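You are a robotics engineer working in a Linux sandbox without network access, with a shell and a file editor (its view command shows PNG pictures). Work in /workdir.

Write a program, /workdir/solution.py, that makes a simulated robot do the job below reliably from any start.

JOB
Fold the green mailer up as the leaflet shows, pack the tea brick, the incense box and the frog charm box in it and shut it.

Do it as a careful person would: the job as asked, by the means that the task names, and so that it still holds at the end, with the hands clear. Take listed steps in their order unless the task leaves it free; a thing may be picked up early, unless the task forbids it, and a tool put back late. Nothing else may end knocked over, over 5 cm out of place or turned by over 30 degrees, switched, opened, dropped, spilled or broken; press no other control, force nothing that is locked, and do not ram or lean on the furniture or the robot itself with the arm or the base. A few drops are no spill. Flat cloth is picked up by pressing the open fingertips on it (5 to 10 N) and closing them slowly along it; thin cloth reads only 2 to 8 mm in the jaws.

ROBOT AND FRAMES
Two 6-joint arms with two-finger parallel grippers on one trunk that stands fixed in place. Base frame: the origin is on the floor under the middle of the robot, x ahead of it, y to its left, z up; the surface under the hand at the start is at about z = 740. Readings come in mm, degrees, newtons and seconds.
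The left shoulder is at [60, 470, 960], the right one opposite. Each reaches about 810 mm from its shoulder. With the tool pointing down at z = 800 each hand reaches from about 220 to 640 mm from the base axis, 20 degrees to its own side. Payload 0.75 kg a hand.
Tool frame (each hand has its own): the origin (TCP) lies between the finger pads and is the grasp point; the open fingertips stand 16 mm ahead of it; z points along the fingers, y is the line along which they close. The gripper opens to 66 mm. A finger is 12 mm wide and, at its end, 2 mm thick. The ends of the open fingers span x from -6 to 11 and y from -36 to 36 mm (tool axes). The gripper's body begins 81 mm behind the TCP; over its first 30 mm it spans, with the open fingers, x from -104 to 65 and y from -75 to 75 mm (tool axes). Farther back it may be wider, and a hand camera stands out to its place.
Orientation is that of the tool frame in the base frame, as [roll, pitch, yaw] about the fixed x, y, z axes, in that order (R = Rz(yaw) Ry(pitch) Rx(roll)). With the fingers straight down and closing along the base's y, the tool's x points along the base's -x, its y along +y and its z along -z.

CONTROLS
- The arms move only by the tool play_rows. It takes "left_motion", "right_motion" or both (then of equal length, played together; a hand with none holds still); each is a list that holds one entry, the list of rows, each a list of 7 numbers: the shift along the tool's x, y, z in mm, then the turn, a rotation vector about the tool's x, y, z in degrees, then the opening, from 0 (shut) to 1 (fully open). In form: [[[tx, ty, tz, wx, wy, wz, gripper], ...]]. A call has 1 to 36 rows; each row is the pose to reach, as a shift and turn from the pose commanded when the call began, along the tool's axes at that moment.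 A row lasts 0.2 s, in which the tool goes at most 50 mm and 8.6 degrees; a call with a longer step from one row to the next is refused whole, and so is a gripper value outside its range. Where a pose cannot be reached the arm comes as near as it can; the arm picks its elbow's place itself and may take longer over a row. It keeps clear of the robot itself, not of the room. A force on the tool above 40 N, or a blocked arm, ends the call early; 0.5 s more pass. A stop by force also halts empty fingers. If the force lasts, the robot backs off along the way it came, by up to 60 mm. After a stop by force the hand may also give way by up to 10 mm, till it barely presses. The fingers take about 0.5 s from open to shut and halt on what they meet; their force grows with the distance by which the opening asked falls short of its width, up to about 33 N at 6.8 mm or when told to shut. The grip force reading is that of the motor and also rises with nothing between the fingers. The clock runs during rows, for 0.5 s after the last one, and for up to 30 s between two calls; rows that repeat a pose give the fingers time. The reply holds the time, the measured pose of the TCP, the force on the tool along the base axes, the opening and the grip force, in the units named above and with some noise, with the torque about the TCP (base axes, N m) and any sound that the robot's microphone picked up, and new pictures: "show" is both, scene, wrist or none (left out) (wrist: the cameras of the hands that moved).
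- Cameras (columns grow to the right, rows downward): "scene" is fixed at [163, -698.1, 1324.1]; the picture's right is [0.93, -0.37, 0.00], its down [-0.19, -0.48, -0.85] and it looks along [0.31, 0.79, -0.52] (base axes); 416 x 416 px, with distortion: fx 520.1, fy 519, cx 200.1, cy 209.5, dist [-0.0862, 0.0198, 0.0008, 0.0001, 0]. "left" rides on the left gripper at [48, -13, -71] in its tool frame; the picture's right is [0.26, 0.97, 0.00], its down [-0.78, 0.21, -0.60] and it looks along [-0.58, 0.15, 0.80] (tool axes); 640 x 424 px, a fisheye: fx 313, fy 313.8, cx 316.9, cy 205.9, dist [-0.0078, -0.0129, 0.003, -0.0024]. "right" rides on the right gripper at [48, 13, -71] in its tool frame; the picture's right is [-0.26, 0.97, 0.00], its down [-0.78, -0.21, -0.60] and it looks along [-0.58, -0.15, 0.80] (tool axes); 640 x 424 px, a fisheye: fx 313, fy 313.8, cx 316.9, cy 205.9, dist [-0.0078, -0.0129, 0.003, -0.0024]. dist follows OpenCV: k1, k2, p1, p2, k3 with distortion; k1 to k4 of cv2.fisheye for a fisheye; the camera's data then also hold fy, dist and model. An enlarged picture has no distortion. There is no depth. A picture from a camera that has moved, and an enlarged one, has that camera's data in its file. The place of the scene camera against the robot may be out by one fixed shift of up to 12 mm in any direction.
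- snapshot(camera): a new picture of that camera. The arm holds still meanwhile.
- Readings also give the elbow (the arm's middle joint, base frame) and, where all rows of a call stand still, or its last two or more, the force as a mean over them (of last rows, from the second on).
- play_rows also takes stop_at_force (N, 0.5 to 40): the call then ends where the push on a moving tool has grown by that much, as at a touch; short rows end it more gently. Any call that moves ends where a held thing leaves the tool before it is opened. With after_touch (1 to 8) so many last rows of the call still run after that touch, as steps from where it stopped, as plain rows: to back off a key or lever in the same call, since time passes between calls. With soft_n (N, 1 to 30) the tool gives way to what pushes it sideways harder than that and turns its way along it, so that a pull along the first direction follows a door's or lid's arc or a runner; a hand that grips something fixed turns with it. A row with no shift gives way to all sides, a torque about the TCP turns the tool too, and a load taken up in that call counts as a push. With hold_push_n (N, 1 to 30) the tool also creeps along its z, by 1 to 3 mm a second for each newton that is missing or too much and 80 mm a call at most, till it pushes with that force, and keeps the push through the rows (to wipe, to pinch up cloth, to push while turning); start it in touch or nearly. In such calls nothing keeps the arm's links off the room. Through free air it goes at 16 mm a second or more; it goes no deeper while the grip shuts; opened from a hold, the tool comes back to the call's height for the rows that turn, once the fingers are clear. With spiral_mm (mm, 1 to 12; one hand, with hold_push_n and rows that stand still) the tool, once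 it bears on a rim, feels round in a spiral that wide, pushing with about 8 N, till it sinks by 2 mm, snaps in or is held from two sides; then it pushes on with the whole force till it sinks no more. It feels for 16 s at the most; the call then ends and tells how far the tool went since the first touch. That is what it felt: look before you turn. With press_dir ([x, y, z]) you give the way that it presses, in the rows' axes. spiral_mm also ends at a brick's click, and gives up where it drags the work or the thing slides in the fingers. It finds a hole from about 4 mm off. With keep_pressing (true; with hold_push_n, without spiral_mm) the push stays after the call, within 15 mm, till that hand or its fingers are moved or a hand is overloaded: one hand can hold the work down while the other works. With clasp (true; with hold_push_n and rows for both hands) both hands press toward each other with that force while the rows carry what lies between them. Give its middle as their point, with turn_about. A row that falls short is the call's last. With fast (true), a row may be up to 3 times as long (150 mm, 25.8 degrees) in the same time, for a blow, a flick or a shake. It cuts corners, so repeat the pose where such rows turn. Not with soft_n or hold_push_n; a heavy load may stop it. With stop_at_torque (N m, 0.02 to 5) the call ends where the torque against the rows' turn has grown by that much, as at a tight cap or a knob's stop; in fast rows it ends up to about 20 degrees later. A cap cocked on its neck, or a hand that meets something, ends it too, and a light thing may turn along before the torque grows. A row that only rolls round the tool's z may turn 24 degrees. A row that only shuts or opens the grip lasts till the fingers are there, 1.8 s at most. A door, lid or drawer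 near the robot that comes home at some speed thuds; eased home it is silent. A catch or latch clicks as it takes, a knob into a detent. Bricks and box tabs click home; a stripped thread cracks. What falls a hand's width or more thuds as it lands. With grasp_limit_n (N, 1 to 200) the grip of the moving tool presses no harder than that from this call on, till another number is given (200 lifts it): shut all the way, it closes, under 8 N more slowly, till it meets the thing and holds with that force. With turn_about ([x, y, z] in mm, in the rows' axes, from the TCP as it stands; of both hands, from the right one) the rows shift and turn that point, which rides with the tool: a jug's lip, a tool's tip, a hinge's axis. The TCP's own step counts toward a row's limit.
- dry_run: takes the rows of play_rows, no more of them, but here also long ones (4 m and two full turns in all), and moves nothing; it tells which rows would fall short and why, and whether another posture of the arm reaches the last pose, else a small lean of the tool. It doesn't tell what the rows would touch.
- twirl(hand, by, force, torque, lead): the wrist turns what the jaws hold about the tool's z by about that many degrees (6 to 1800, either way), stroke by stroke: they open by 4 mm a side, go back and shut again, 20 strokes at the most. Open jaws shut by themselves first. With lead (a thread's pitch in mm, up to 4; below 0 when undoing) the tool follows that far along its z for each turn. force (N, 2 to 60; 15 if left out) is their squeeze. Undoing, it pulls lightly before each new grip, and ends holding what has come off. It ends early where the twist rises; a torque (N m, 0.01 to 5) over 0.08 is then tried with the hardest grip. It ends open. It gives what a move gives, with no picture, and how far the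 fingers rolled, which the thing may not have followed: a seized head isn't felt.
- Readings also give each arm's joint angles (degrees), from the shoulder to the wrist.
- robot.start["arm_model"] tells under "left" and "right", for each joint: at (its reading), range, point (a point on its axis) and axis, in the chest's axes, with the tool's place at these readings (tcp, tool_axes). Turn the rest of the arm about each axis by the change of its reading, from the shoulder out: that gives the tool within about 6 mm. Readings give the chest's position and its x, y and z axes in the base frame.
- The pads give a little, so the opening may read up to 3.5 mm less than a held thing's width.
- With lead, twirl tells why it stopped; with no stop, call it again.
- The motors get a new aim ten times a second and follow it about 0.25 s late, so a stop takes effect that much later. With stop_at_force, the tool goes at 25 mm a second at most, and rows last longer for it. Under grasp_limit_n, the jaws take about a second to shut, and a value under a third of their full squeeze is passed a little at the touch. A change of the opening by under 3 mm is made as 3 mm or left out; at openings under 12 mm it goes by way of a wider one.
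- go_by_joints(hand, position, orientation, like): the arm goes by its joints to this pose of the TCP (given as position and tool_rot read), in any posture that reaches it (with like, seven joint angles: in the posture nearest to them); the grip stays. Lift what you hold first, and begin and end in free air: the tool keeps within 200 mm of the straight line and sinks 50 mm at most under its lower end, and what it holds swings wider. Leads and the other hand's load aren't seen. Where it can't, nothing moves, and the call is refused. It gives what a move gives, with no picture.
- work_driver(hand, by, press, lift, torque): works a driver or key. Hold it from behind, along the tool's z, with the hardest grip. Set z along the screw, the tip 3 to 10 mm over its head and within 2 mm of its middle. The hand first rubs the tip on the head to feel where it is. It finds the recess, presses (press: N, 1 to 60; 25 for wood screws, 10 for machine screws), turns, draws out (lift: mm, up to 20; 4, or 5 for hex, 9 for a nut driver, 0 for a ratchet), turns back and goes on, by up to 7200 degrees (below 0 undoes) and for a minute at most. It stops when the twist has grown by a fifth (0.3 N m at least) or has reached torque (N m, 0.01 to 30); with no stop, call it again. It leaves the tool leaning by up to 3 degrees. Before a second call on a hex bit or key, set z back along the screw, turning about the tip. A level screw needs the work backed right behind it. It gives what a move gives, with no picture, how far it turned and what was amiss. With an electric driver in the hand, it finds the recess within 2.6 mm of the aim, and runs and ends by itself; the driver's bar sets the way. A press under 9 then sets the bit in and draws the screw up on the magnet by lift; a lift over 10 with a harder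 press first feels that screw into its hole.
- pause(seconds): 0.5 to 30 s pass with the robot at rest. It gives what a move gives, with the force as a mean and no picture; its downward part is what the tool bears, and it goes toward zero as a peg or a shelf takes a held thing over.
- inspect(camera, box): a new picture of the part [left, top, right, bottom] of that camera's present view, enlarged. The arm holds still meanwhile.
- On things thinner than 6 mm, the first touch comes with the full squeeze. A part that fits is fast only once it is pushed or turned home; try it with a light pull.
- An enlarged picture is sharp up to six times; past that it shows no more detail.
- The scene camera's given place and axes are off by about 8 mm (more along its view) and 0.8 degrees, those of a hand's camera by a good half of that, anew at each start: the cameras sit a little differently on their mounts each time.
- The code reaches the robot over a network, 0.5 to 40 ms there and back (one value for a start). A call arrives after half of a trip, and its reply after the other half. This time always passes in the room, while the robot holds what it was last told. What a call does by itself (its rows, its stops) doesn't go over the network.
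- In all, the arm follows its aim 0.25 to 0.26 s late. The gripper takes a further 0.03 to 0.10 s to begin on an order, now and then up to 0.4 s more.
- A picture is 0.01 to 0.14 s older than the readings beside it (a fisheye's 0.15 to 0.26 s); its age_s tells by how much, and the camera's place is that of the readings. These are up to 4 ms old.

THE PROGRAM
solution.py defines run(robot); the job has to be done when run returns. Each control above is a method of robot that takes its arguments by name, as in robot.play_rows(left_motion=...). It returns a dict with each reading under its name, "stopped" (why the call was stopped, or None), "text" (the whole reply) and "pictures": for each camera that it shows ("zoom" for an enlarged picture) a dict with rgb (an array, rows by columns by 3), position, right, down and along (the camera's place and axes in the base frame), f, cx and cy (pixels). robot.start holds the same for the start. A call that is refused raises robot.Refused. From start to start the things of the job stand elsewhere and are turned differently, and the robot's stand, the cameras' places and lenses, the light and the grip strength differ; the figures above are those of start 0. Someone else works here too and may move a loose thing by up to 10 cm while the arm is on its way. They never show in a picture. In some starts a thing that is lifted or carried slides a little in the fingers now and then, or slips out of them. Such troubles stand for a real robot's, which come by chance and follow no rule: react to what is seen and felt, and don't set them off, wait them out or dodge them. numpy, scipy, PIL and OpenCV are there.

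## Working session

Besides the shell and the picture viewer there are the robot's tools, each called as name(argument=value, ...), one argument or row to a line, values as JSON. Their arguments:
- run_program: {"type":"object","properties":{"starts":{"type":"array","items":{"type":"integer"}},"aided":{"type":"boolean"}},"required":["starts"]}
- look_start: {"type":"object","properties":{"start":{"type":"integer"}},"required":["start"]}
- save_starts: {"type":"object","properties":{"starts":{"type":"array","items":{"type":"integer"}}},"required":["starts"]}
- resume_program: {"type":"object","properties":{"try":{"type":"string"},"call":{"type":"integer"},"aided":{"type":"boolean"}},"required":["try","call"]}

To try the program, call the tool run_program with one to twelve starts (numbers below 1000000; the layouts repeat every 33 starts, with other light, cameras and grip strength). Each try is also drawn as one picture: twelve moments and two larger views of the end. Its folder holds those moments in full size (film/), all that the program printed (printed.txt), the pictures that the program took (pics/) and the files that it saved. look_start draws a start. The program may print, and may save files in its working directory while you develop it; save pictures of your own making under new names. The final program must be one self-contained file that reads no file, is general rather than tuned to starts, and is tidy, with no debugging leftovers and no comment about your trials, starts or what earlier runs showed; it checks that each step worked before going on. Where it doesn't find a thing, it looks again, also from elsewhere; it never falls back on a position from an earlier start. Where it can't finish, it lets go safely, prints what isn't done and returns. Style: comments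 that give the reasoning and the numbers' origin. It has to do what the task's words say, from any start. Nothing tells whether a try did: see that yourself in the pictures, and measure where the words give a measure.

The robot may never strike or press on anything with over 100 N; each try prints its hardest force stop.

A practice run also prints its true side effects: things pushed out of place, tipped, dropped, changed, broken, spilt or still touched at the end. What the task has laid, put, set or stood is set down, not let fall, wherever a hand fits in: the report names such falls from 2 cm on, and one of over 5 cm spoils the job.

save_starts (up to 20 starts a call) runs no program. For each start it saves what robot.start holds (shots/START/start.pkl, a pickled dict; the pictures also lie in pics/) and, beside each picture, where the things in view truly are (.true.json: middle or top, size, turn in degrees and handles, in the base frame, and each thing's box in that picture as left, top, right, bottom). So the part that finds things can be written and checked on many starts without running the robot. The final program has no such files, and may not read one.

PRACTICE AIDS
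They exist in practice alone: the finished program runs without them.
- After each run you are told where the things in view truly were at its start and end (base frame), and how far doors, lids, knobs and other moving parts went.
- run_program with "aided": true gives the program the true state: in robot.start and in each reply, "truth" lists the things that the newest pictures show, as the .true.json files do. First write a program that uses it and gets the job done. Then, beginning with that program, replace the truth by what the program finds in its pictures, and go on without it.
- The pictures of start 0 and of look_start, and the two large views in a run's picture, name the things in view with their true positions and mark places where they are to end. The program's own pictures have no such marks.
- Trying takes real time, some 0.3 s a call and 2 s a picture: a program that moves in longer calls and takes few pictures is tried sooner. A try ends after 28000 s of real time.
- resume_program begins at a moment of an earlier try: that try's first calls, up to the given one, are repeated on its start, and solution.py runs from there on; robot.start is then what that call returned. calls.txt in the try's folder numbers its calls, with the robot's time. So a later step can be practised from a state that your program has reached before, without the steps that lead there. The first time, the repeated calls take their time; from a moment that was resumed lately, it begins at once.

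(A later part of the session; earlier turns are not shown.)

run_program(
  starts=[14],
  aided=true,
)

```text
start 14: the program ran to its end; ended at 34 s after 32 calls; force stops 0; side effects: post box is still touched; picture: runs/015_start14/film.png
truly, at the start (base frame, mm): green mailer middle [336.0, 28.0, 741.0], turned -83.0 degrees; tea brick middle [613.0, 257.0, 748.0], turned -56.0 degrees; green mailer inside top [340.0, 29.0, 743.0], turned -83.0 degrees; incense box middle [611.0, -247.0, 748.0], turned 165.0 degrees; frog charm box middle [409.0, -309.0, 748.0], turned 163.0 degrees; green mailer left outer wall middle [320.0, 149.0, 741.0], turned to -0.0 degrees (shut 90.0, open 0.0); green mailer left wall top middle [316.0, 186.0, 741.0], turned to -0.0 degrees (shut 90.0, open 0.0); green mailer left back ear middle [404.0, 145.0, 741.0], turned to 0.0 degrees (shut 90.0, open 0.0); green mailer left inner wall middle [311.0, 221.0, 741.0], turned to -0.0 degrees (shut 90.0, open 0.0); green mailer left front ear middle [240.0, 124.0, 741.0], turned to -0.0 degrees (shut 90.0, open 0.0); green mailer back wall middle [420.0, 39.0, 741.0], turned to -0.0 degrees (shut 90.0, open 0.0); green mailer front wall middle [253.0, 17.0, 741.0], turned to 0.0 degrees (shut 90.0, open 0.0); green mailer left lid wing middle [487.0, 150.0, 741.0], turned to 0.0 degrees (shut 90.0, open 0.0); green mailer right inner wall middle [361.0, -165.0, 741.0], turned to -0.0 degrees (shut 90.0, open 0.0); green mailer right wall top middle [357.0, -129.0, 741.0], turned to -0.0 degrees (shut 90.0, open 0.0); green mailer lid middle [501.0, 50.0, 741.0], turned to -0.0 degrees (shut 90.0, open 0.0)
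truly, at the end (base frame, mm): green mailer middle [339.0, 30.0, 741.0], turned -85.0 degrees; tea brick middle [613.0, 257.0, 748.0], turned -56.0 degrees; green mailer inside top [343.0, 30.0, 743.0], turned -85.0 degrees; incense box middle [611.0, -247.0, 748.0], turned 165.0 degrees; frog charm box middle [409.0, -309.0, 748.0], turned 163.0 degrees; green mailer left lid wing middle [495.0, 146.0, 742.0], turned to 0.7 degrees (shut 90.0, open 0.0); green mailer right outer wall middle [350.0, -92.0, 742.0], turned to 0.0 degrees (shut 90.0, open 0.0); green mailer right back ear middle [431.0, -70.0, 742.0], turned to 0.0 degrees (shut 90.0, open 0.0); green mailer back wall middle [423.0, 37.0, 742.0], turned to 0.0 degrees (shut 90.0, open 0.0); green mailer left back ear middle [412.0, 144.0, 742.0], turned to 0.0 degrees (shut 90.0, open 0.0); green mailer lid middle [505.0, 45.0, 742.0], turned to -0.0 degrees (shut 90.0, open 0.0); green mailer right wall top middle [354.0, -129.0, 742.0], turned to -0.0 degrees (shut 90.0, open 0.0); green mailer right front ear middle [267.0, -85.0, 742.0], turned to 0.0 degrees (shut 90.0, open 0.0); green mailer front wall middle [256.0, 22.0, 742.0], turned to 0.0 degrees (shut 90.0, open 0.0); green mailer tuck flap middle [583.0, 52.0, 741.0], turned to 0.0 degrees (shut 90.0, open 0.0); green mailer right inner wall middle [357.0, -164.0, 742.0], turned to -0.0 degrees (shut 90.0, open 0.0)
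truly, parts that move: green mailer left outer wall turns from 90 (shut) to 0 (open) degrees: -0 at the start, -0 to -0 on the way, -0 at the end; green mailer left wall top turns from 90 (shut) to 0 (open) degrees: -0 at the start, -0 to -0 on the way, -0 at the end; green mailer left back ear turns from 90 (shut) to 0 (open) degrees: 0 at the start, 0 to 0 on the way, 0 at the end; green mailer left inner wall turns from 90 (shut) to 0 (open) degrees: -0 at the start, -0 to -0 on the way, -0 at the end; green mailer left front ear turns from 90 (shut) to 0 (open) degrees: -0 at the start, -0 to -0 on the way, -0 at the end; green mailer back wall turns from 90 (shut) to 0 (open) degrees: -0 at the start, -0 to 0.1 on the way, 0 at the end; green mailer front wall turns from 90 (shut) to 0 (open) degrees: 0 at the start, 0 to 0 on the way, 0 at the end; green mailer left lid wing turns from 90 (shut) to 0 (open) degrees: 0 at the start, 0 to 1.2 on the way, 0.7 at the end
held L [-0.3  1.5 -2. ] [-2.  0.  2.] R [-0.1  1.5  0.7] [ 1. -0. 30.] m 337 29 741 7 0 | 
hover L [ 0.8  0.7 -0.1] [ 1. -1.  2.] R [-0.   1.6  0.8] [ 2.  1. 25.] m 337 29 741 7 0 | 
MARK down 12
down L [1.4 1.5 2.2] [-9.  8.  9.] R [-0.   1.5  0.7] [ 2.  2. 23.] m 337 29 741 7 0 | 
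   tip [176.4 139.5   3.2]
in L [2.2 3.3 1.9] [-7.  7.  6.] R [-0.   1.6  0.7] [ 0.  1. 27.] m 337 29 741 7 0 | 
   tip [177.2 138.3   3.4]
push L [ 0.4 -2.4  2.7] [-3. 12.  1.] R [0.1 1.2 0.7] [-1. -2. 31.] m 337 29 741 7 0 | 
   tip [175.4 132.6   4.2]
z2.5 L [ 1.3 -3.1  2.7] [-4. 12.  1.] R [0.2 1.  0.7] [-0. -3. 30.] m 338 29 741 6 0 | llw=1.2
   tip [176.3 130.9   5.2]
z4 L [ -7.7 -17.4   7.5] [ 2. -1. -3.] R [0.3 0.8 0.9] [ 2. -0. 26.] m 339 30 741 5 0 | llw=0.7
   tip [167.3 116.6  11.5]
z5.5 L [ -7.3 -17.8   7.8] [ 1.  0. -3.] R [0.3 0.8 0.9] [ 1.  0. 27.] m 339 30 741 5 0 | llw=0.7
   tip [167.7 116.1  13.3]
z7 L [ -7.6 -18.4   7.4] [ 1.  0. -2.] R [0.3 0.8 0.9] [ 2. -0. 27.] m 339 30 741 5 0 | llw=0.7
   tip [167.4 115.4  14.4]
z9 L [ -7.6 -18.2   7.6] [-1.  1. -4.] R [0.3 0.8 0.9] [ 2. -1. 27.] m 339 30 741 5 0 | llw=0.7
   tip [167.4 115.3  16.6]
z12 L [ -7.8 -18.1   6.7] [-1.  1. -4.] R [0.2 0.8 0.9] [ 2. -0. 28.] m 339 30 741 5 0 | llw=0.7
   tip [167.2 114.9  18.7]
z16 L [ -7.4 -17.8   8.2] [ 0.  1. -4.] R [0.2 0.8 0.9] [ 1. -1. 27.] m 339 30 741 5 0 | llw=0.7
   tip [167.6 114.3  24.2]
```

```bash
cd /workdir; dev/v.sh 4 340 'v0[3-9]*.png' 'v10*.png'
```

```text
(no output)
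```

View /workdir/tmp/s.png

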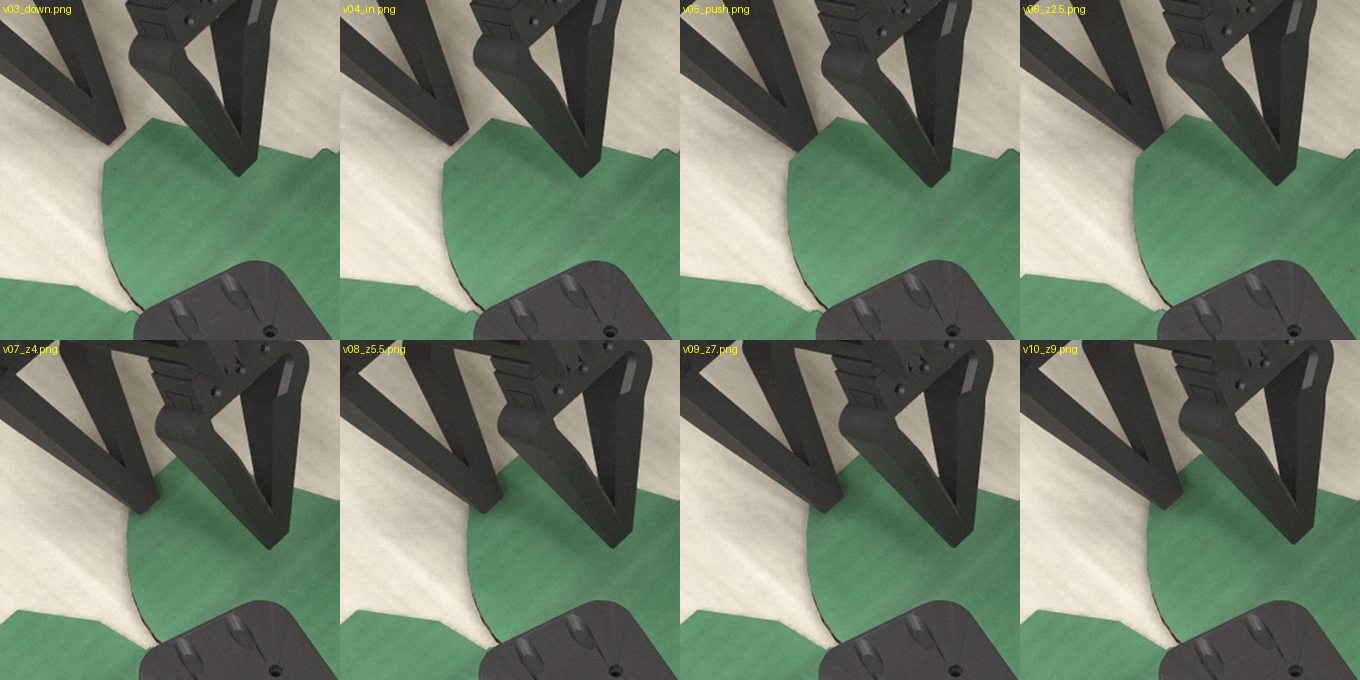

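```bash
cd /workdir/dev; cat > e8.py <<'E'
def run(robot):
    b=Bot(robot,14)
    try:
        b.home(); at=(175,120,10)
        Rh=tool(55,42,0); Rs=tool(-90,25,90); hp=V(170,-55,0)
        b.swing(left=lower((175,141,60),Rs),right=shut(hp+[0,0,60],Rh,0))
        b.go(right=shut(hp+[0,0,12],Rh,0),v=8); b.go(right=shut(hp+[0,0,4],Rh,0),v=2); b.press('right',(0,0,-20)); b.look('held')
        for tilt,pre,v in((12,5,1),(12,5,1),(12,5,1),(12,5,8)):
            b.frame(); Rs=tool(-90,tilt,90); d=lower((0,0,0),Rs)[0]
            b.go(left=lower((175,139,12),Rs),v=8); b.go(left=lower((175,139,1),Rs),v=2)
            p=b.tip('left')-d; e=V(175,139,p[2]-1); D=p[1]-135.8+pre
            b.go(left=[lower(e-[0,k*D/5,0],Rs,1-k*D/5/33) for k in range(1,6)]); g=1-D/33; d=lower((0,0,0),Rs,g)[0]
            b.look('in',at=at,mm=60); print('   down',p,'in',b.tip('left')-d)
            b.go(left=[lower(e-[0,D+z*z/116,-z],Rs,g) for z in(8,16)],v=v); b.look('up',at=at,mm=60)
            b.go(left=lower((175,145,18),Rs,1),v=8); b.look('free',at=at,mm=60)
            if b.T['left lid wing']['now']>6: break
        b.mark('a')
    finally: b.save()
E
./mk.sh kin.py clear.py ctl.py e8.py
```

```text
(no output)
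```

run_program(
  starts=[14],
  aided=true,
)

```text
start 14: the program ran to its end; ended at 53 s after 41 calls; force stops 0; side effects: post box lid is still touched; picture: runs/016_start14/film.png
truly, at the start (base frame, mm): green mailer middle [336.0, 28.0, 741.0], turned -83.0 degrees; tea brick middle [613.0, 257.0, 748.0], turned -56.0 degrees; green mailer inside top [340.0, 29.0, 743.0], turned -83.0 degrees; incense box middle [611.0, -247.0, 748.0], turned 165.0 degrees; frog charm box middle [409.0, -309.0, 748.0], turned 163.0 degrees; green mailer left outer wall middle [320.0, 149.0, 741.0], turned to -0.0 degrees (shut 90.0, open 0.0); green mailer left wall top middle [316.0, 186.0, 741.0], turned to -0.0 degrees (shut 90.0, open 0.0); green mailer left back ear middle [404.0, 145.0, 741.0], turned to 0.0 degrees (shut 90.0, open 0.0); green mailer left inner wall middle [311.0, 221.0, 741.0], turned to -0.0 degrees (shut 90.0, open 0.0); green mailer left front ear middle [240.0, 124.0, 741.0], turned to -0.0 degrees (shut 90.0, open 0.0); green mailer back wall middle [420.0, 39.0, 741.0], turned to -0.0 degrees (shut 90.0, open 0.0); green mailer front wall middle [253.0, 17.0, 741.0], turned to 0.0 degrees (shut 90.0, open 0.0); green mailer left lid wing middle [487.0, 150.0, 741.0], turned to 0.0 degrees (shut 90.0, open 0.0); green mailer right inner wall middle [361.0, -165.0, 741.0], turned to -0.0 degrees (shut 90.0, open 0.0); green mailer right wall top middle [357.0, -129.0, 741.0], turned to -0.0 degrees (shut 90.0, open 0.0); green mailer lid middle [501.0, 50.0, 741.0], turned to -0.0 degrees (shut 90.0, open 0.0)
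truly, at the end (base frame, mm): green mailer middle [337.0, 30.0, 742.0], turned -83.0 degrees; tea brick middle [613.0, 257.0, 748.0], turned -56.0 degrees; green mailer inside top [341.0, 31.0, 743.0], turned -83.0 degrees; incense box middle [611.0, -247.0, 748.0], turned 165.0 degrees; frog charm box middle [409.0, -309.0, 748.0], turned 163.0 degrees; green mailer left lid wing middle [490.0, 150.0, 742.0], turned to 0.1 degrees (shut 90.0, open 0.0); green mailer right lid wing middle [514.0, -52.0, 742.0], turned to 0.1 degrees (shut 90.0, open 0.0); green mailer lid middle [502.0, 49.0, 741.0], turned to 0.0 degrees (shut 90.0, open 0.0); green mailer left back ear middle [407.0, 146.0, 742.0], turned to 0.0 degrees (shut 90.0, open 0.0); green mailer right back ear middle [431.0, -67.0, 742.0], turned to 0.1 degrees (shut 90.0, open 0.0); green mailer tuck flap middle [581.0, 58.0, 742.0], turned to 0.1 degrees (shut 90.0, open 0.0); green mailer back wall middle [421.0, 40.0, 741.0], turned to -0.0 degrees (shut 90.0, open 0.0); green mailer left outer wall middle [323.0, 151.0, 742.0], turned to 0.0 degrees (shut 90.0, open 0.0); green mailer right outer wall middle [351.0, -91.0, 742.0], turned to 0.0 degrees (shut 90.0, open 0.0); green mailer left wall top middle [319.0, 188.0, 742.0], turned to -0.0 degrees (shut 90.0, open 0.0); green mailer left inner wall middle [315.0, 224.0, 742.0], turned to -0.0 degrees (shut 90.0, open 0.0)
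truly, parts that move: green mailer left outer wall turns from 90 (shut) to 0 (open) degrees: -0 at the start, -0 to -0 on the way, 0 at the end; green mailer left wall top turns from 90 (shut) to 0 (open) degrees: -0 at the start, -0 to -0 on the way, -0 at the end; green mailer left back ear turns from 90 (shut) to 0 (open) degrees: 0 at the start, 0 to 0 on the way, 0 at the end; green mailer left inner wall turns from 90 (shut) to 0 (open) degrees: -0 at the start, -0 to -0 on the way, -0 at the end; green mailer left front ear turns from 90 (shut) to 0 (open) degrees: -0 at the start, -0 to -0 on the way, -0 at the end; green mailer back wall turns from 90 (shut) to 0 (open) degrees: -0 at the start, -0 to -0 on the way, -0 at the end; green mailer front wall turns from 90 (shut) to 0 (open) degrees: 0 at the start, 0 to 0 on the way, 0 at the end; green mailer left lid wing turns from 90 (shut) to 0 (open) degrees: 0 at the start, 0 to 12.3 on the way, 0.1 at the end
held L [-0.1  1.7 -2.1] [-1. -0.  2.] R [1.6 1.7 2.7] [ 5.  4. 24.] m 336 28 742 8 0 | 
in L [1.6 2.4 1.1] [-7.  8. 10.] R [1.7 1.4 2.5] [ 4.  3. 25.] m 336 29 742 7 0 | 
   down [174.6 139.1   2.4] in [176.6 133.1   2.5]
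up L [-0.5  1.3 -0.6] [-0.  0. -2.] R [1.5 1.6 2.6] [ 3.  2. 25.] m 336 29 742 7 0 | 
free L [ 0.6 -0.3  0.7] [ 7. -5. -2.] R [1.5 1.6 2.6] [ 3.  2. 25.] m 336 29 742 7 0 | 
in L [1.4 1.9 1. ] [-8.  8.  6.] R [1.8 1.1 2.5] [ 4.  1. 26.] m 337 29 742 7 0 | 
   down [173.8 138.5   2.5] in [176.4 133.1   2.5]
up L [0.1 0.1 0.9] [ 1. -0. -3.] R [1.6 1.2 2.6] [ 3.  3. 26.] m 337 29 742 7 0 | llw=0.3
free L [1.1 0.2 1.1] [ 8. -4. -2.] R [1.6 1.2 2.6] [ 4.  2. 26.] m 337 29 742 7 0 | llw=0.3
in L [1.9 0.2 1.1] [-3.  5.  7.] R [1.6 0.9 2.4] [ 3.  3. 26.] m 337 30 742 7 0 | 
   down [174.8 136.6   2.7] in [176.9 133.4   2.8]
up L [-0.4  0.8  0.6] [-1.  2. -4.] R [1.5 1.  2.5] [ 3.  1. 27.] m 337 30 742 7 0 | llw=1.0
free L [ 0.4 -0.2  2. ] [ 6. -4. -2.] R [1.5 1.  2.5] [ 3.  0. 27.] m 337 30 742 7 0 | llw=1.0
in L [0.7 2.3 0.9] [-6.  7.  8.] R [1.7 0.7 2.4] [ 4.  4. 24.] m 337 30 742 7 0 | llw=0.9
   down [173.9 138.3   2.5] in [175.7 133.8   2.4]
up L [ 0.2  3.9 -3.4] [-1.  2. -5.] R [1.5 0.9 2.4] [ 1. -1. 28.] m 337 30 742 7 0 | llw=12.3
free L [ 0.2 -0.4  0.8] [ 7. -5. -3.] R [1.6 0.9 2.5] [ 2.  0. 27.] m 337 30 742 7 0 | 
MARK a 41
```

```bash
cd /workdir/dev; cat > e8.py <<'E'
def run(robot):
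    b=Bot(robot,14,pickle.loads(STATE))
    try:
        at=(175,120,10)
        for tilt,pre,v in((12,5,8),(12,5,8),(12,5,14),(12,5,14),(12,8,4),(12,8,8),(12,3,14),(25,5,8),(25,5,14),(6,5,8)):
            b.frame(); Rs=tool(-90,tilt,90); d=lower((0,0,0),Rs)[0]
            b.go(left=lower((175,139,12),Rs),v=8); b.go(left=lower((175,139,1),Rs),v=2)
            p=b.tip('left')-d; e=V(175,139,p[2]-1); D=p[1]-135.8+pre
            b.go(left=[lower(e-[0,k*D/5,0],Rs,1-k*D/5/33) for k in range(1,6)]); g=1-D/33; d=lower((0,0,0),Rs,g)[0]
            w0=b.T['left lid wing']['now']; p2=b.tip('left')-d
            b.go(left=[lower(e-[0,D+z*z/116,-z],Rs,g) for z in((7,14) if v<10 else(14,))],v=v+1); b.look(None,at=at,mm=60); w1=b.T['left lid wing']['now']; ms=b.miss('left')
            b.go(left=lower((175,145,18),Rs,1),v=8); b.look(None,at=at,mm=60)
            print(tilt,pre,v,'down',p,'in',p2,'wing',w0,w1,b.T['left lid wing']['now'],ms)
        b.mark('a')
    finally: b.save()
E
sed -i "s/        m=s.T\['green mailer'\]; print(tag/        m=s.T['green mailer']\n        if tag: print(tag/" ctl.py
cat > mk.sh <<'E'
#!/bin/bash
# ST=run/name embeds a marked state
cd /workdir/dev; cat base.py > ../solution.py
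[ -n "$ST" ] && python3 -c "print('STATE=',open('$(ls -d /workdir/runs/${ST%/*}*|tail -1)/state_${ST#*/}.pkl','rb').read())" >> ../solution.py
cat "$@" >> ../solution.py; python3 -m py_compile ../solution.py
E
ST=016/a ./mk.sh kin.py clear.py ctl.py e8.py; tail -2 ../runs/016_start14/calls.txt
```

```text
40 53.2 s play_rows
41 53.3 s inspect
```

resume_program(
  try="016_start14",
  call=41,
  aided=true,
)

```text
start 14: the program ran to its end; ended at 120 s after 70 calls; force stops 0; side effects: post box lid is still touched; picture: runs/017_start14/film.png
truly, at the start (base frame, mm): green mailer middle [336.0, 28.0, 741.0], turned -83.0 degrees; tea brick middle [613.0, 257.0, 748.0], turned -56.0 degrees; green mailer inside top [340.0, 29.0, 743.0], turned -83.0 degrees; incense box middle [611.0, -247.0, 748.0], turned 165.0 degrees; frog charm box middle [409.0, -309.0, 748.0], turned 163.0 degrees; green mailer left outer wall middle [320.0, 149.0, 741.0], turned to -0.0 degrees (shut 90.0, open 0.0); green mailer left wall top middle [316.0, 186.0, 741.0], turned to -0.0 degrees (shut 90.0, open 0.0); green mailer left back ear middle [404.0, 145.0, 741.0], turned to 0.0 degrees (shut 90.0, open 0.0); green mailer left inner wall middle [311.0, 221.0, 741.0], turned to -0.0 degrees (shut 90.0, open 0.0); green mailer left front ear middle [240.0, 124.0, 741.0], turned to -0.0 degrees (shut 90.0, open 0.0); green mailer back wall middle [420.0, 39.0, 741.0], turned to -0.0 degrees (shut 90.0, open 0.0); green mailer front wall middle [253.0, 17.0, 741.0], turned to 0.0 degrees (shut 90.0, open 0.0); green mailer left lid wing middle [487.0, 150.0, 741.0], turned to 0.0 degrees (shut 90.0, open 0.0); green mailer right inner wall middle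 [361.0, -165.0, 741.0], turned to -0.0 degrees (shut 90.0, open 0.0); green mailer right wall top middle [357.0, -129.0, 741.0], turned to -0.0 degrees (shut 90.0, open 0.0); green mailer lid middle [501.0, 50.0, 741.0], turned to -0.0 degrees (shut 90.0, open 0.0)
truly, at the end (base frame, mm): green mailer middle [339.0, 34.0, 742.0], turned -85.0 degrees; tea brick middle [613.0, 257.0, 748.0], turned -56.0 degrees; green mailer inside top [343.0, 34.0, 743.0], turned -85.0 degrees; incense box middle [611.0, -247.0, 748.0], turned 165.0 degrees; frog charm box middle [409.0, -309.0, 748.0], turned 163.0 degrees; green mailer left lid wing middle [496.0, 149.0, 742.0], turned to 0.5 degrees (shut 90.0, open 0.0); green mailer right lid wing middle [513.0, -53.0, 742.0], turned to 0.1 degrees (shut 90.0, open 0.0); green mailer lid middle [505.0, 48.0, 741.0], turned to 0.0 degrees (shut 90.0, open 0.0); green mailer left back ear middle [412.0, 147.0, 742.0], turned to 0.0 degrees (shut 90.0, open 0.0); green mailer right back ear middle [430.0, -66.0, 742.0], turned to 0.1 degrees (shut 90.0, open 0.0); green mailer tuck flap middle [583.0, 55.0, 742.0], turned to 0.1 degrees (shut 90.0, open 0.0); green mailer back wall middle [423.0, 41.0, 741.0], turned to -0.0 degrees (shut 90.0, open 0.0); green mailer left outer wall middle [329.0, 155.0, 742.0], turned to 0.1 degrees (shut 90.0, open 0.0); green mailer right outer wall middle [349.0, -88.0, 742.0], turned to 0.0 degrees (shut 90.0, open 0.0); green mailer left wall top middle [325.0, 192.0, 742.0], turned to -0.0 degrees (shut 90.0, open 0.0); green mailer left inner wall middle [322.0, 228.0, 742.0], turned to -0.0 degrees (shut 90.0, open 0.0)
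truly, parts that move: green mailer left outer wall turns from 90 (shut) to 0 (open) degrees: -0 at the start, -0 to 0.1 on the way, 0.1 at the end; green mailer left wall top turns from 90 (shut) to 0 (open) degrees: -0 at the start, -0 to -0 on the way, -0 at the end; green mailer left back ear turns from 90 (shut) to 0 (open) degrees: 0 at the start, 0 to 0 on the way, 0 at the end; green mailer left inner wall turns from 90 (shut) to 0 (open) degrees: -0 at the start, -0 to -0 on the way, -0 at the end; green mailer left front ear turns from 90 (shut) to 0 (open) degrees: -0 at the start, -0 to -0 on the way, -0 at the end; green mailer back wall turns from 90 (shut) to 0 (open) degrees: -0 at the start, -0 to -0 on the way, -0 at the end; green mailer front wall turns from 90 (shut) to 0 (open) degrees: 0 at the start, 0 to 0 on the way, 0 at the end; green mailer left lid wing turns from 90 (shut) to 0 (open) degrees: 0 at the start, 0 to 12.3 on the way, 0.5 at the end
12 5 8 down [175.8 138.1   2.5] in [176.9 133.5   2.4] wing -0.0 11.0 -0.0 [ 1.7  2.7 -1.6]
12 5 8 down [172.5 137.8   2.7] in [174.6 133.2   2.4] wing -0.0 9.2 0.0 [-0.7  2.8 -3.4]
12 5 14 down [175.1 138.4   2.6] in [176.  133.1   2.4] wing -0.0 0.1 0.1 [ 0.1  3.2 -2. ]
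12 5 14 down [174.5 139.    2.7] in [175.3 133.    2.2] wing -0.0 7.9 0.0 [-0.3  4.3 -4.8]
12 8 4 down [174.4 138.2   2.7] in [176.1 132.6   2.4] wing -0.0 9.8 -0.0 [ 0.9  5.5 -3.1]
12 8 8 down [175.8 136.9   2.7] in [177.2 133.3   2.5] wing -0.0 0.1 0.1 [ 1.1  3.7 -1.4]
12 3 14 down [173.9 138.4   2.6] in [176.2 133.2   2.6] wing -0.0 0.2 0.2 [-1.8  0.   0.5]
25 5 8 down [174.6 139.3   3.4] in [175.3 133.1   3.5] wing -0.0 0.3 0.3 [-1.6  1.  -0.3]
25 5 14 down [174.7 137.8   3.5] in [174.8 132.8   3.6] wing 0.1 0.6 0.6 [-1.2 -0.  -1.5]
6 5 8 down [176.2 137.8   2.6] in [178.  133.3   2.1] wing -0.0 0.5 0.5 [0.6 0.6 0.6]
MARK a 111
```

```bash
cd /workdir/dev; cat > e8.py <<'E'
def run(robot):
    b=Bot(robot,14,pickle.loads(STATE)); cam={k:v for k,v in robot.snapshot(camera='left')['pictures']['left'].items() if k!='rgb'}; a=b.A['left']; p0,R0=a.K.fk(a.q)
    def close(t,g):
        uv=project(cam,p0+R0@V(3.5,(-1 if R0[2,1]>0 else 1)*33*g,16))[0]
        o=b.call('inspect',t,camera='left',box=[int(x) for x in(uv[0]-40,uv[1]-40,uv[0]+40,uv[1]+40)]); b.k+=1
        Image.fromarray(o['pictures']['zoom']['rgb']).save(f'w{b.k:02d}_{t}.png')
        print(t,b.tip('left')-lower((0,0,0),Rs,a.gap/66)[0],a.gap,a.F,b.T['left lid wing']['now'],b.T['left lid wing']['n']-b.n)
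    try:
        for tilt,pre in((12,9),(5,9)):
            b.frame(); Rs=tool(-90,tilt,90); d=lower((0,0,0),Rs)[0]
            b.go(left=lower((175,139,12),Rs),v=8); b.go(left=lower((175,139,1),Rs),v=2)
            p=b.tip('left')-d; e=V(175,139,p[2]-1); D=p[1]-135.8+pre; close('down',1)
            b.go(left=[lower(e-[0,k*D/5,0],Rs,1-k*D/5/33) for k in range(1,6)]); g=1-D/33; close('in',g)
            for z in(1,2,3,4,6,9):
                b.go(left=lower(e-[0,D,-z],Rs,g),v=.5); close(f'z{z}',g)
            b.go(left=lower((175,145,18),Rs,1),v=8)
    finally: b.save()
E
ST=016/a ./mk.sh kin.py clear.py ctl.py e8.py
```

```text
(no output)
```

resume_program(
  try="016_start14",
  call=41,
  aided=true,
)

```text
start 14: the program ran to its end; ended at 86 s after 37 calls; force stops 0; side effects: post box lid is still touched; picture: runs/018_start14/film.png
truly, at the start (base frame, mm): green mailer middle [336.0, 28.0, 741.0], turned -83.0 degrees; tea brick middle [613.0, 257.0, 748.0], turned -56.0 degrees; green mailer inside top [340.0, 29.0, 743.0], turned -83.0 degrees; incense box middle [611.0, -247.0, 748.0], turned 165.0 degrees; frog charm box middle [409.0, -309.0, 748.0], turned 163.0 degrees; green mailer left outer wall middle [320.0, 149.0, 741.0], turned to -0.0 degrees (shut 90.0, open 0.0); green mailer left wall top middle [316.0, 186.0, 741.0], turned to -0.0 degrees (shut 90.0, open 0.0); green mailer left back ear middle [404.0, 145.0, 741.0], turned to 0.0 degrees (shut 90.0, open 0.0); green mailer left inner wall middle [311.0, 221.0, 741.0], turned to -0.0 degrees (shut 90.0, open 0.0); green mailer left front ear middle [240.0, 124.0, 741.0], turned to -0.0 degrees (shut 90.0, open 0.0); green mailer back wall middle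 [420.0, 39.0, 741.0], turned to -0.0 degrees (shut 90.0, open 0.0); green mailer front wall middle [253.0, 17.0, 741.0], turned to 0.0 degrees (shut 90.0, open 0.0); green mailer left lid wing middle [487.0, 150.0, 741.0], turned to 0.0 degrees (shut 90.0, open 0.0); green mailer right inner wall middle [361.0, -165.0, 741.0], turned to -0.0 degrees (shut 90.0, open 0.0); green mailer right wall top middle [357.0, -129.0, 741.0], turned to -0.0 degrees (shut 90.0, open 0.0); green mailer lid middle [501.0, 50.0, 741.0], turned to -0.0 degrees (shut 90.0, open 0.0)
truly, at the end (base frame, mm): green mailer middle [339.0, 33.0, 742.0], turned -85.0 degrees; tea brick middle [613.0, 257.0, 748.0], turned -56.0 degrees; green mailer inside top [343.0, 33.0, 743.0], turned -85.0 degrees; incense box middle [611.0, -247.0, 748.0], turned 165.0 degrees; green mailer left lid wing middle [494.0, 149.0, 742.0], turned to 0.4 degrees (shut 90.0, open 0.0); green mailer right lid wing middle [513.0, -53.0, 742.0], turned to 0.1 degrees (shut 90.0, open 0.0); green mailer lid middle [504.0, 48.0, 741.0], turned to 0.0 degrees (shut 90.0, open 0.0); green mailer left back ear middle [411.0, 147.0, 742.0], turned to 0.0 degrees (shut 90.0, open 0.0); green mailer right back ear middle [431.0, -66.0, 742.0], turned to 0.1 degrees (shut 90.0, open 0.0); green mailer tuck flap middle [583.0, 55.0, 742.0], turned to 0.1 degrees (shut 90.0, open 0.0); green mailer back wall middle [422.0, 41.0, 741.0], turned to -0.0 degrees (shut 90.0, open 0.0); green mailer left outer wall middle [327.0, 154.0, 742.0], turned to 0.0 degrees (shut 90.0, open 0.0); green mailer right outer wall middle [350.0, -89.0, 742.0], turned to 0.0 degrees (shut 90.0, open 0.0); green mailer left wall top middle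 [324.0, 191.0, 742.0], turned to -0.0 degrees (shut 90.0, open 0.0); green mailer left inner wall middle [321.0, 227.0, 742.0], turned to -0.0 degrees (shut 90.0, open 0.0); green mailer right wall top middle [353.0, -125.0, 742.0], turned to -0.0 degrees (shut 90.0, open 0.0)
truly, parts that move: green mailer left outer wall turns from 90 (shut) to 0 (open) degrees: -0 at the start, -0 to -0 on the way, 0 at the end; green mailer left wall top turns from 90 (shut) to 0 (open) degrees: -0 at the start, -0 to -0 on the way, -0 at the end; green mailer left back ear turns from 90 (shut) to 0 (open) degrees: 0 at the start, 0 to 0 on the way, 0 at the end; green mailer left inner wall turns from 90 (shut) to 0 (open) degrees: -0 at the start, -0 to -0 on the way, -0 at the end; green mailer left front ear turns from 90 (shut) to 0 (open) degrees: -0 at the start, -0 to -0 on the way, -0 at the end; green mailer back wall turns from 90 (shut) to 0 (open) degrees: -0 at the start, -0 to -0 on the way, -0 at the end; green mailer front wall turns from 90 (shut) to 0 (open) degrees: 0 at the start, 0 to 0 on the way, 0 at the end; green mailer left lid wing turns from 90 (shut) to 0 (open) degrees: 0 at the start, 0 to 6.1 on the way, 0.4 at the end
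down [174.8 138.5   2.4] 66.0 [-4.6  4.1  4.9] 0.1 0
in [178.1 132.7   2.2] 43.6 [-6.9  9.4 11.9] -0.0 0
z1 [178.1 132.8   2.7] 43.4 [-0.3  4.7 -2.8] 0.0 0
z2 [177.9 133.    3.1] 43.4 [ 1.6  4.1 -3.4] 0.3 0
z3 [177.8 132.8   3.6] 43.2 [ 2.1  3.6 -4.6] 0.7 0
z4 [178.  132.9   4.1] 43.4 [ 3.   3.2 -3.4] 1.2 0
z6 [177.9 132.8   6.5] 43.2 [ 2.2  3.4 -4. ] 3.6 0
z9 [177.8 132.7   8.5] 43.2 [ 2.6  3.9 -3.5] 5.8 0
down [174.5 139.2   2. ] 65.8 [-6.5  5.   8.3] 0.5 0
in [178.7 133.    1.6] 42.4 [-4.9  7.9 10.7] 0.3 0
z1 [178.5 133.1   2.5] 41.9 [ 3.7  1.7 -3.7] 0.6 0
z2 [178.5 133.    3. ] 41.9 [ 3.4  1.6 -2.8] 0.9 0
z3 [178.4 132.9   3.3] 41.9 [ 1.8  2.9 -2.7] 1.3 0
z4 [178.4 132.9   3.7] 42.0 [ 1.   3.  -3.9] 1.7 0
z6 [178.5 133.    5.5] 41.9 [ 2.4  3.6 -3.4] 3.4 0
z9 [178.5 133.    8.1] 41.9 [ 2.3  2.9 -2.9] 6.1 0
```

```bash
cd /workdir; dev/v.sh 4 300 'w*.png'
```

```text
(no output)
```

View /workdir/tmp/s.png

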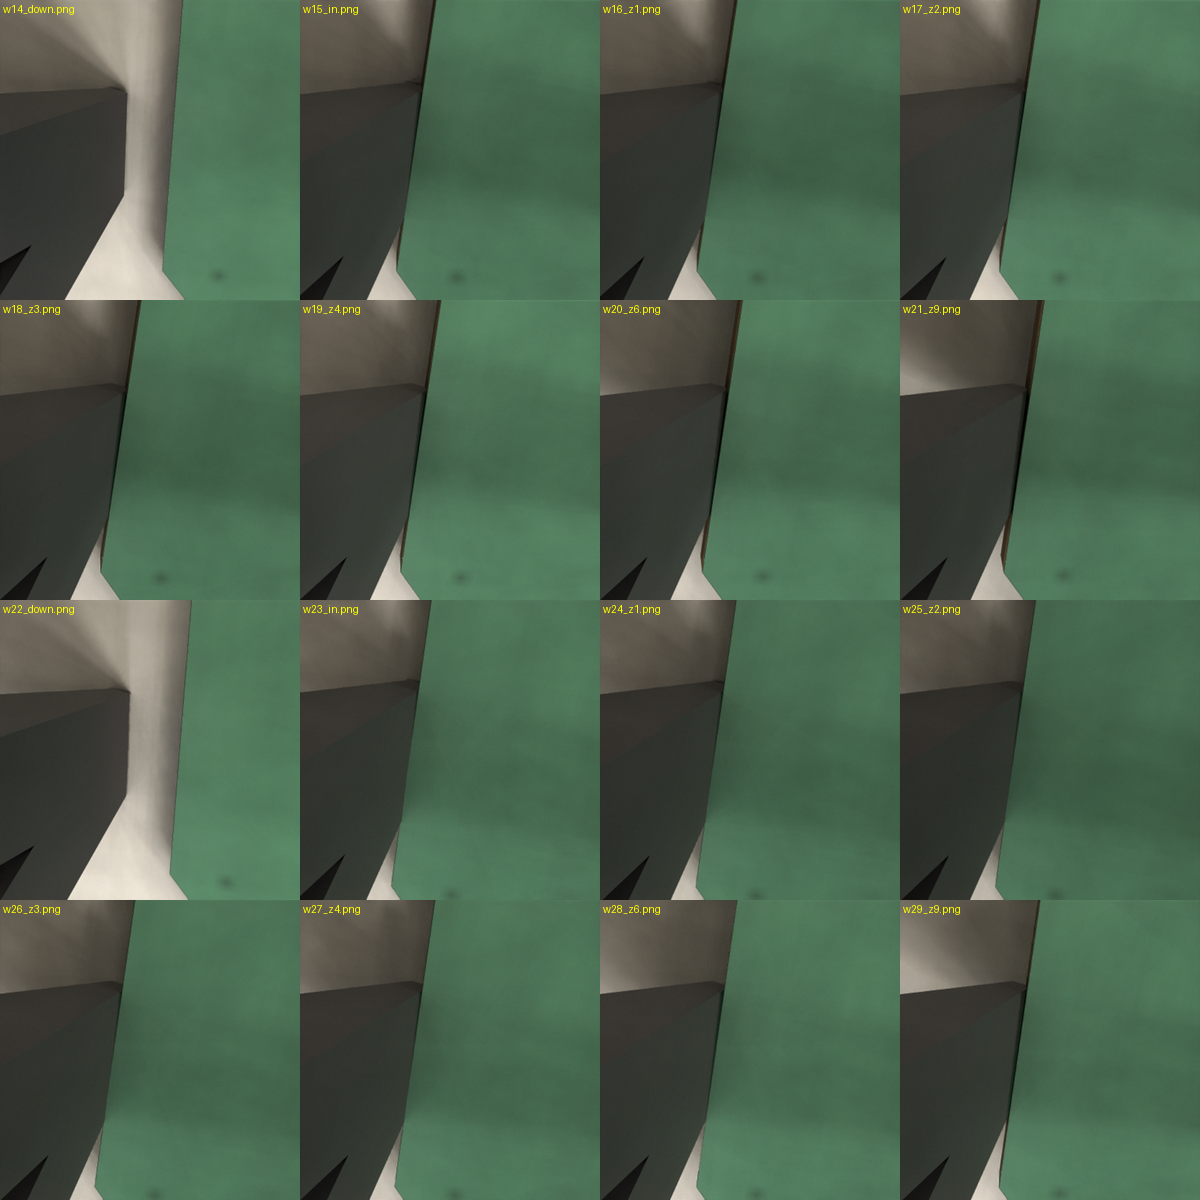

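```bash
cd /workdir/dev
cat > ops.py <<'E'
def scoop(b,h,E,u,L,R,top,pre=9,show=None):
    E=V(*E,0); u=V(*u,0); d=lower((0,0,0),R)[0]
    b.go(**{h:lower(E-3*u+[0,0,12],R)},v=8); b.go(**{h:lower(E-3*u+[0,0,1],R)},v=2)
    p=b.tip(h)-d; z=p[2]; D=(E-p)@u+pre; e=E-3*u+[0,0,z-1]; D=3+pre
    b.go(**{h:[lower(e+u*k*D/5,R,1-k*D/5/33) for k in range(1,6)]}); g=1-D/33
    e=e+u*D; b.go(**{h:[lower(e+[0,0,1.5],R,g),lower(e+[0,0,1.5],R,g),lower(e+[0,0,3],R,g)]},v=.75)
    H=E+u*L+[0,0,z]; r=L-pre+1; d=lower((0,0,0),R,g)[0]
    at=lambda a,r=r:(H+r*(-u*np.cos(np.radians(a))+V(0,0,np.sin(np.radians(a))))+d,R,g)
    b.go(**{h:[at(a) for a in np.arange(4,top+.1,2)]})
    return at
E
cat > e8.py <<'E'
def run(robot):
    b=Bot(robot,14,pickle.loads(STATE))
    try:
        b.frame(); at_=(175,100,30); Rs=tool(-90,8,90)
        at=scoop(b,'left',(175,135.8),(0,-1),58.7,Rs,30); b.look('s30',at=at_,mm=90)
        b.go(left=[at(a) for a in np.arange(32,61,2)]); b.look('s60',at=at_,mm=90)
        b.go(left=at(60,75),v=4); b.look('free',at=at_,mm=90)
        b.call('pause',seconds=20); b.look('wait',at=at_,mm=90); b.mark('a')
        R=tool(-90,25,90); P=lambda a,r=45:shut(V(175,77.1,1.5)+rx(a)@V(0,r,-3.5),R)
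        b.go(left=[(None,None,0),shut((175,160,60),R),P(15,70),P(15)])
        for top in(60,75,90,105,120):
            b.go(left=[P(a) for a in np.arange(top-39,top+.1,3)]); b.look(f'p{top}',at=at_,mm=90)
            b.go(left=[P(a) for a in np.arange(top,top-40,-3)]); b.look(f'f{top}',at=at_,mm=90)
        b.call('pause',seconds=25); b.look('wait',at=at_,mm=90); b.mark('b')
    finally: b.save()
E
ST=016/a ./mk.sh kin.py clear.py ctl.py ops.py e8.py
```

```text
(no output)
```

resume_program(
  try="016_start14",
  call=41,
  aided=true,
)

```text
start 14: the program crashed; ended at 90 s after 12 calls; force stops 0; side effects: post box lid is still touched; picture: runs/019_start14/film.png
truly, at the start (base frame, mm): green mailer middle [336.0, 28.0, 741.0], turned -83.0 degrees; tea brick middle [613.0, 257.0, 748.0], turned -56.0 degrees; green mailer inside top [340.0, 29.0, 743.0], turned -83.0 degrees; incense box middle [611.0, -247.0, 748.0], turned 165.0 degrees; frog charm box middle [409.0, -309.0, 748.0], turned 163.0 degrees; green mailer left outer wall middle [320.0, 149.0, 741.0], turned to -0.0 degrees (shut 90.0, open 0.0); green mailer left wall top middle [316.0, 186.0, 741.0], turned to -0.0 degrees (shut 90.0, open 0.0); green mailer left back ear middle [404.0, 145.0, 741.0], turned to 0.0 degrees (shut 90.0, open 0.0); green mailer left inner wall middle [311.0, 221.0, 741.0], turned to -0.0 degrees (shut 90.0, open 0.0); green mailer left front ear middle [240.0, 124.0, 741.0], turned to -0.0 degrees (shut 90.0, open 0.0); green mailer back wall middle [420.0, 39.0, 741.0], turned to -0.0 degrees (shut 90.0, open 0.0); green mailer front wall middle [253.0, 17.0, 741.0], turned to 0.0 degrees (shut 90.0, open 0.0); green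 mailer left lid wing middle [487.0, 150.0, 741.0], turned to 0.0 degrees (shut 90.0, open 0.0); green mailer right inner wall middle [361.0, -165.0, 741.0], turned to -0.0 degrees (shut 90.0, open 0.0); green mailer right wall top middle [357.0, -129.0, 741.0], turned to -0.0 degrees (shut 90.0, open 0.0); green mailer lid middle [501.0, 50.0, 741.0], turned to -0.0 degrees (shut 90.0, open 0.0)
truly, at the end (base frame, mm): green mailer middle [338.0, 31.0, 742.0], turned -84.0 degrees; tea brick middle [613.0, 257.0, 748.0], turned -56.0 degrees; green mailer inside top [342.0, 32.0, 743.0], turned -84.0 degrees; incense box middle [611.0, -247.0, 748.0], turned 165.0 degrees; green mailer right lid wing middle [513.0, -52.0, 742.0], turned to 0.1 degrees (shut 90.0, open 0.0); green mailer lid middle [503.0, 49.0, 741.0], turned to 0.0 degrees (shut 90.0, open 0.0); green mailer left lid wing middle [492.0, 150.0, 742.0], turned to 1.0 degrees (shut 90.0, open 0.0); green mailer right back ear middle [431.0, -67.0, 742.0], turned to 0.1 degrees (shut 90.0, open 0.0); green mailer tuck flap middle [582.0, 57.0, 742.0], turned to 0.1 degrees (shut 90.0, open 0.0); green mailer back wall middle [422.0, 40.0, 741.0], turned to -0.0 degrees (shut 90.0, open 0.0); green mailer left back ear middle [409.0, 147.0, 742.0], turned to 0.0 degrees (shut 90.0, open 0.0); green mailer right outer wall middle [350.0, -90.0, 742.0], turned to 0.0 degrees (shut 90.0, open 0.0); green mailer left outer wall middle [325.0, 153.0, 742.0], turned to 0.0 degrees (shut 90.0, open 0.0); green mailer right wall top middle [354.0, -127.0, 742.0], turned to -0.0 degrees (shut 90.0, open 0.0); green mailer left wall top middle [321.0, 189.0, 742.0], turned to -0.0 degrees (shut 90.0, open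 0.0); green mailer left inner wall middle [318.0, 225.0, 742.0], turned to -0.0 degrees (shut 90.0, open 0.0)
truly, parts that move: green mailer left outer wall turns from 90 (shut) to 0 (open) degrees: -0 at the start, -0 to -0 on the way, 0 at the end; green mailer left wall top turns from 90 (shut) to 0 (open) degrees: -0 at the start, -0 to -0 on the way, -0 at the end; green mailer left back ear turns from 90 (shut) to 0 (open) degrees: 0 at the start, 0 to 0 on the way, 0 at the end; green mailer left inner wall turns from 90 (shut) to 0 (open) degrees: -0 at the start, -0 to -0 on the way, -0 at the end; green mailer left front ear turns from 90 (shut) to 0 (open) degrees: -0 at the start, -0 to -0 on the way, -0 at the end; green mailer back wall turns from 90 (shut) to 0 (open) degrees: -0 at the start, -0 to -0 on the way, -0 at the end; green mailer front wall turns from 90 (shut) to 0 (open) degrees: 0 at the start, 0 to 0 on the way, 0 at the end; green mailer left lid wing turns from 90 (shut) to 0 (open) degrees: 0 at the start, 0 to 1.5 on the way, 1 at the end
s30 L [-0.7  0.9  0.6] [-1.  1. -4.] R [1.8 0.1 2.6] [ 2. -1. 27.] m 338 31 742 6 0 | llw=1.1
s60 L [-1.1  0.9 -1.5] [-7.  5.  1.] R [1.8 0.1 2.6] [ 2. -1. 27.] m 338 31 742 6 0 | llw=1.1
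free L [0.6 0.6 0.6] [ 6. -5. -2.] R [1.8 0.1 2.6] [ 2. -0. 27.] m 338 31 742 6 0 | llw=1.1
wait L [0.  2.1 4.8] [ 3. -2. -1.] R [1.7 0.  2.6] [ 2. -0. 26.] m 338 31 742 6 0 | llw=1.0
MARK a 53
Traceback (most recent call last):
  File "solution.py", line 315, in run
    b.go(left=[(None,None,0),shut((175,160,60),R),P(15,70),P(15)])
    ~~~~^^^^^^^^^^^^^^^^^^^^^^^^^^^^^^^^^^^^^^^^^^^^^^^^^^^^^^^^^^
  File "solution.py", line 248, in go
    Q={h:s.plan(h,[x] if isinstance(x,tuple) else x,v,w) for h,x in(('left',left),('right',right)) if x is not None}
         ~~~~~~^^^^^^^^^^^^^^^^^^^^^^^^^^^^^^^^^^^^^^^^^
  File "solution.py", line 243, in plan
    if e>1: raise RuntimeError(f'{h} cannot reach {s.M.T@(p-s.c)} q={q} e={e}')
            ^^^^^^^^^^^^^^^^^^^^^^^^^^^^^^^^^^^^^^^^^^^^^^^^^^^^^^^^^^^^^^^^^^^
RuntimeError: left cannot reach [171.5 145.6  16.2] q=[  24.2   38.2   96.    36.    34.8 -174.5] e=2.6659354287169883
```

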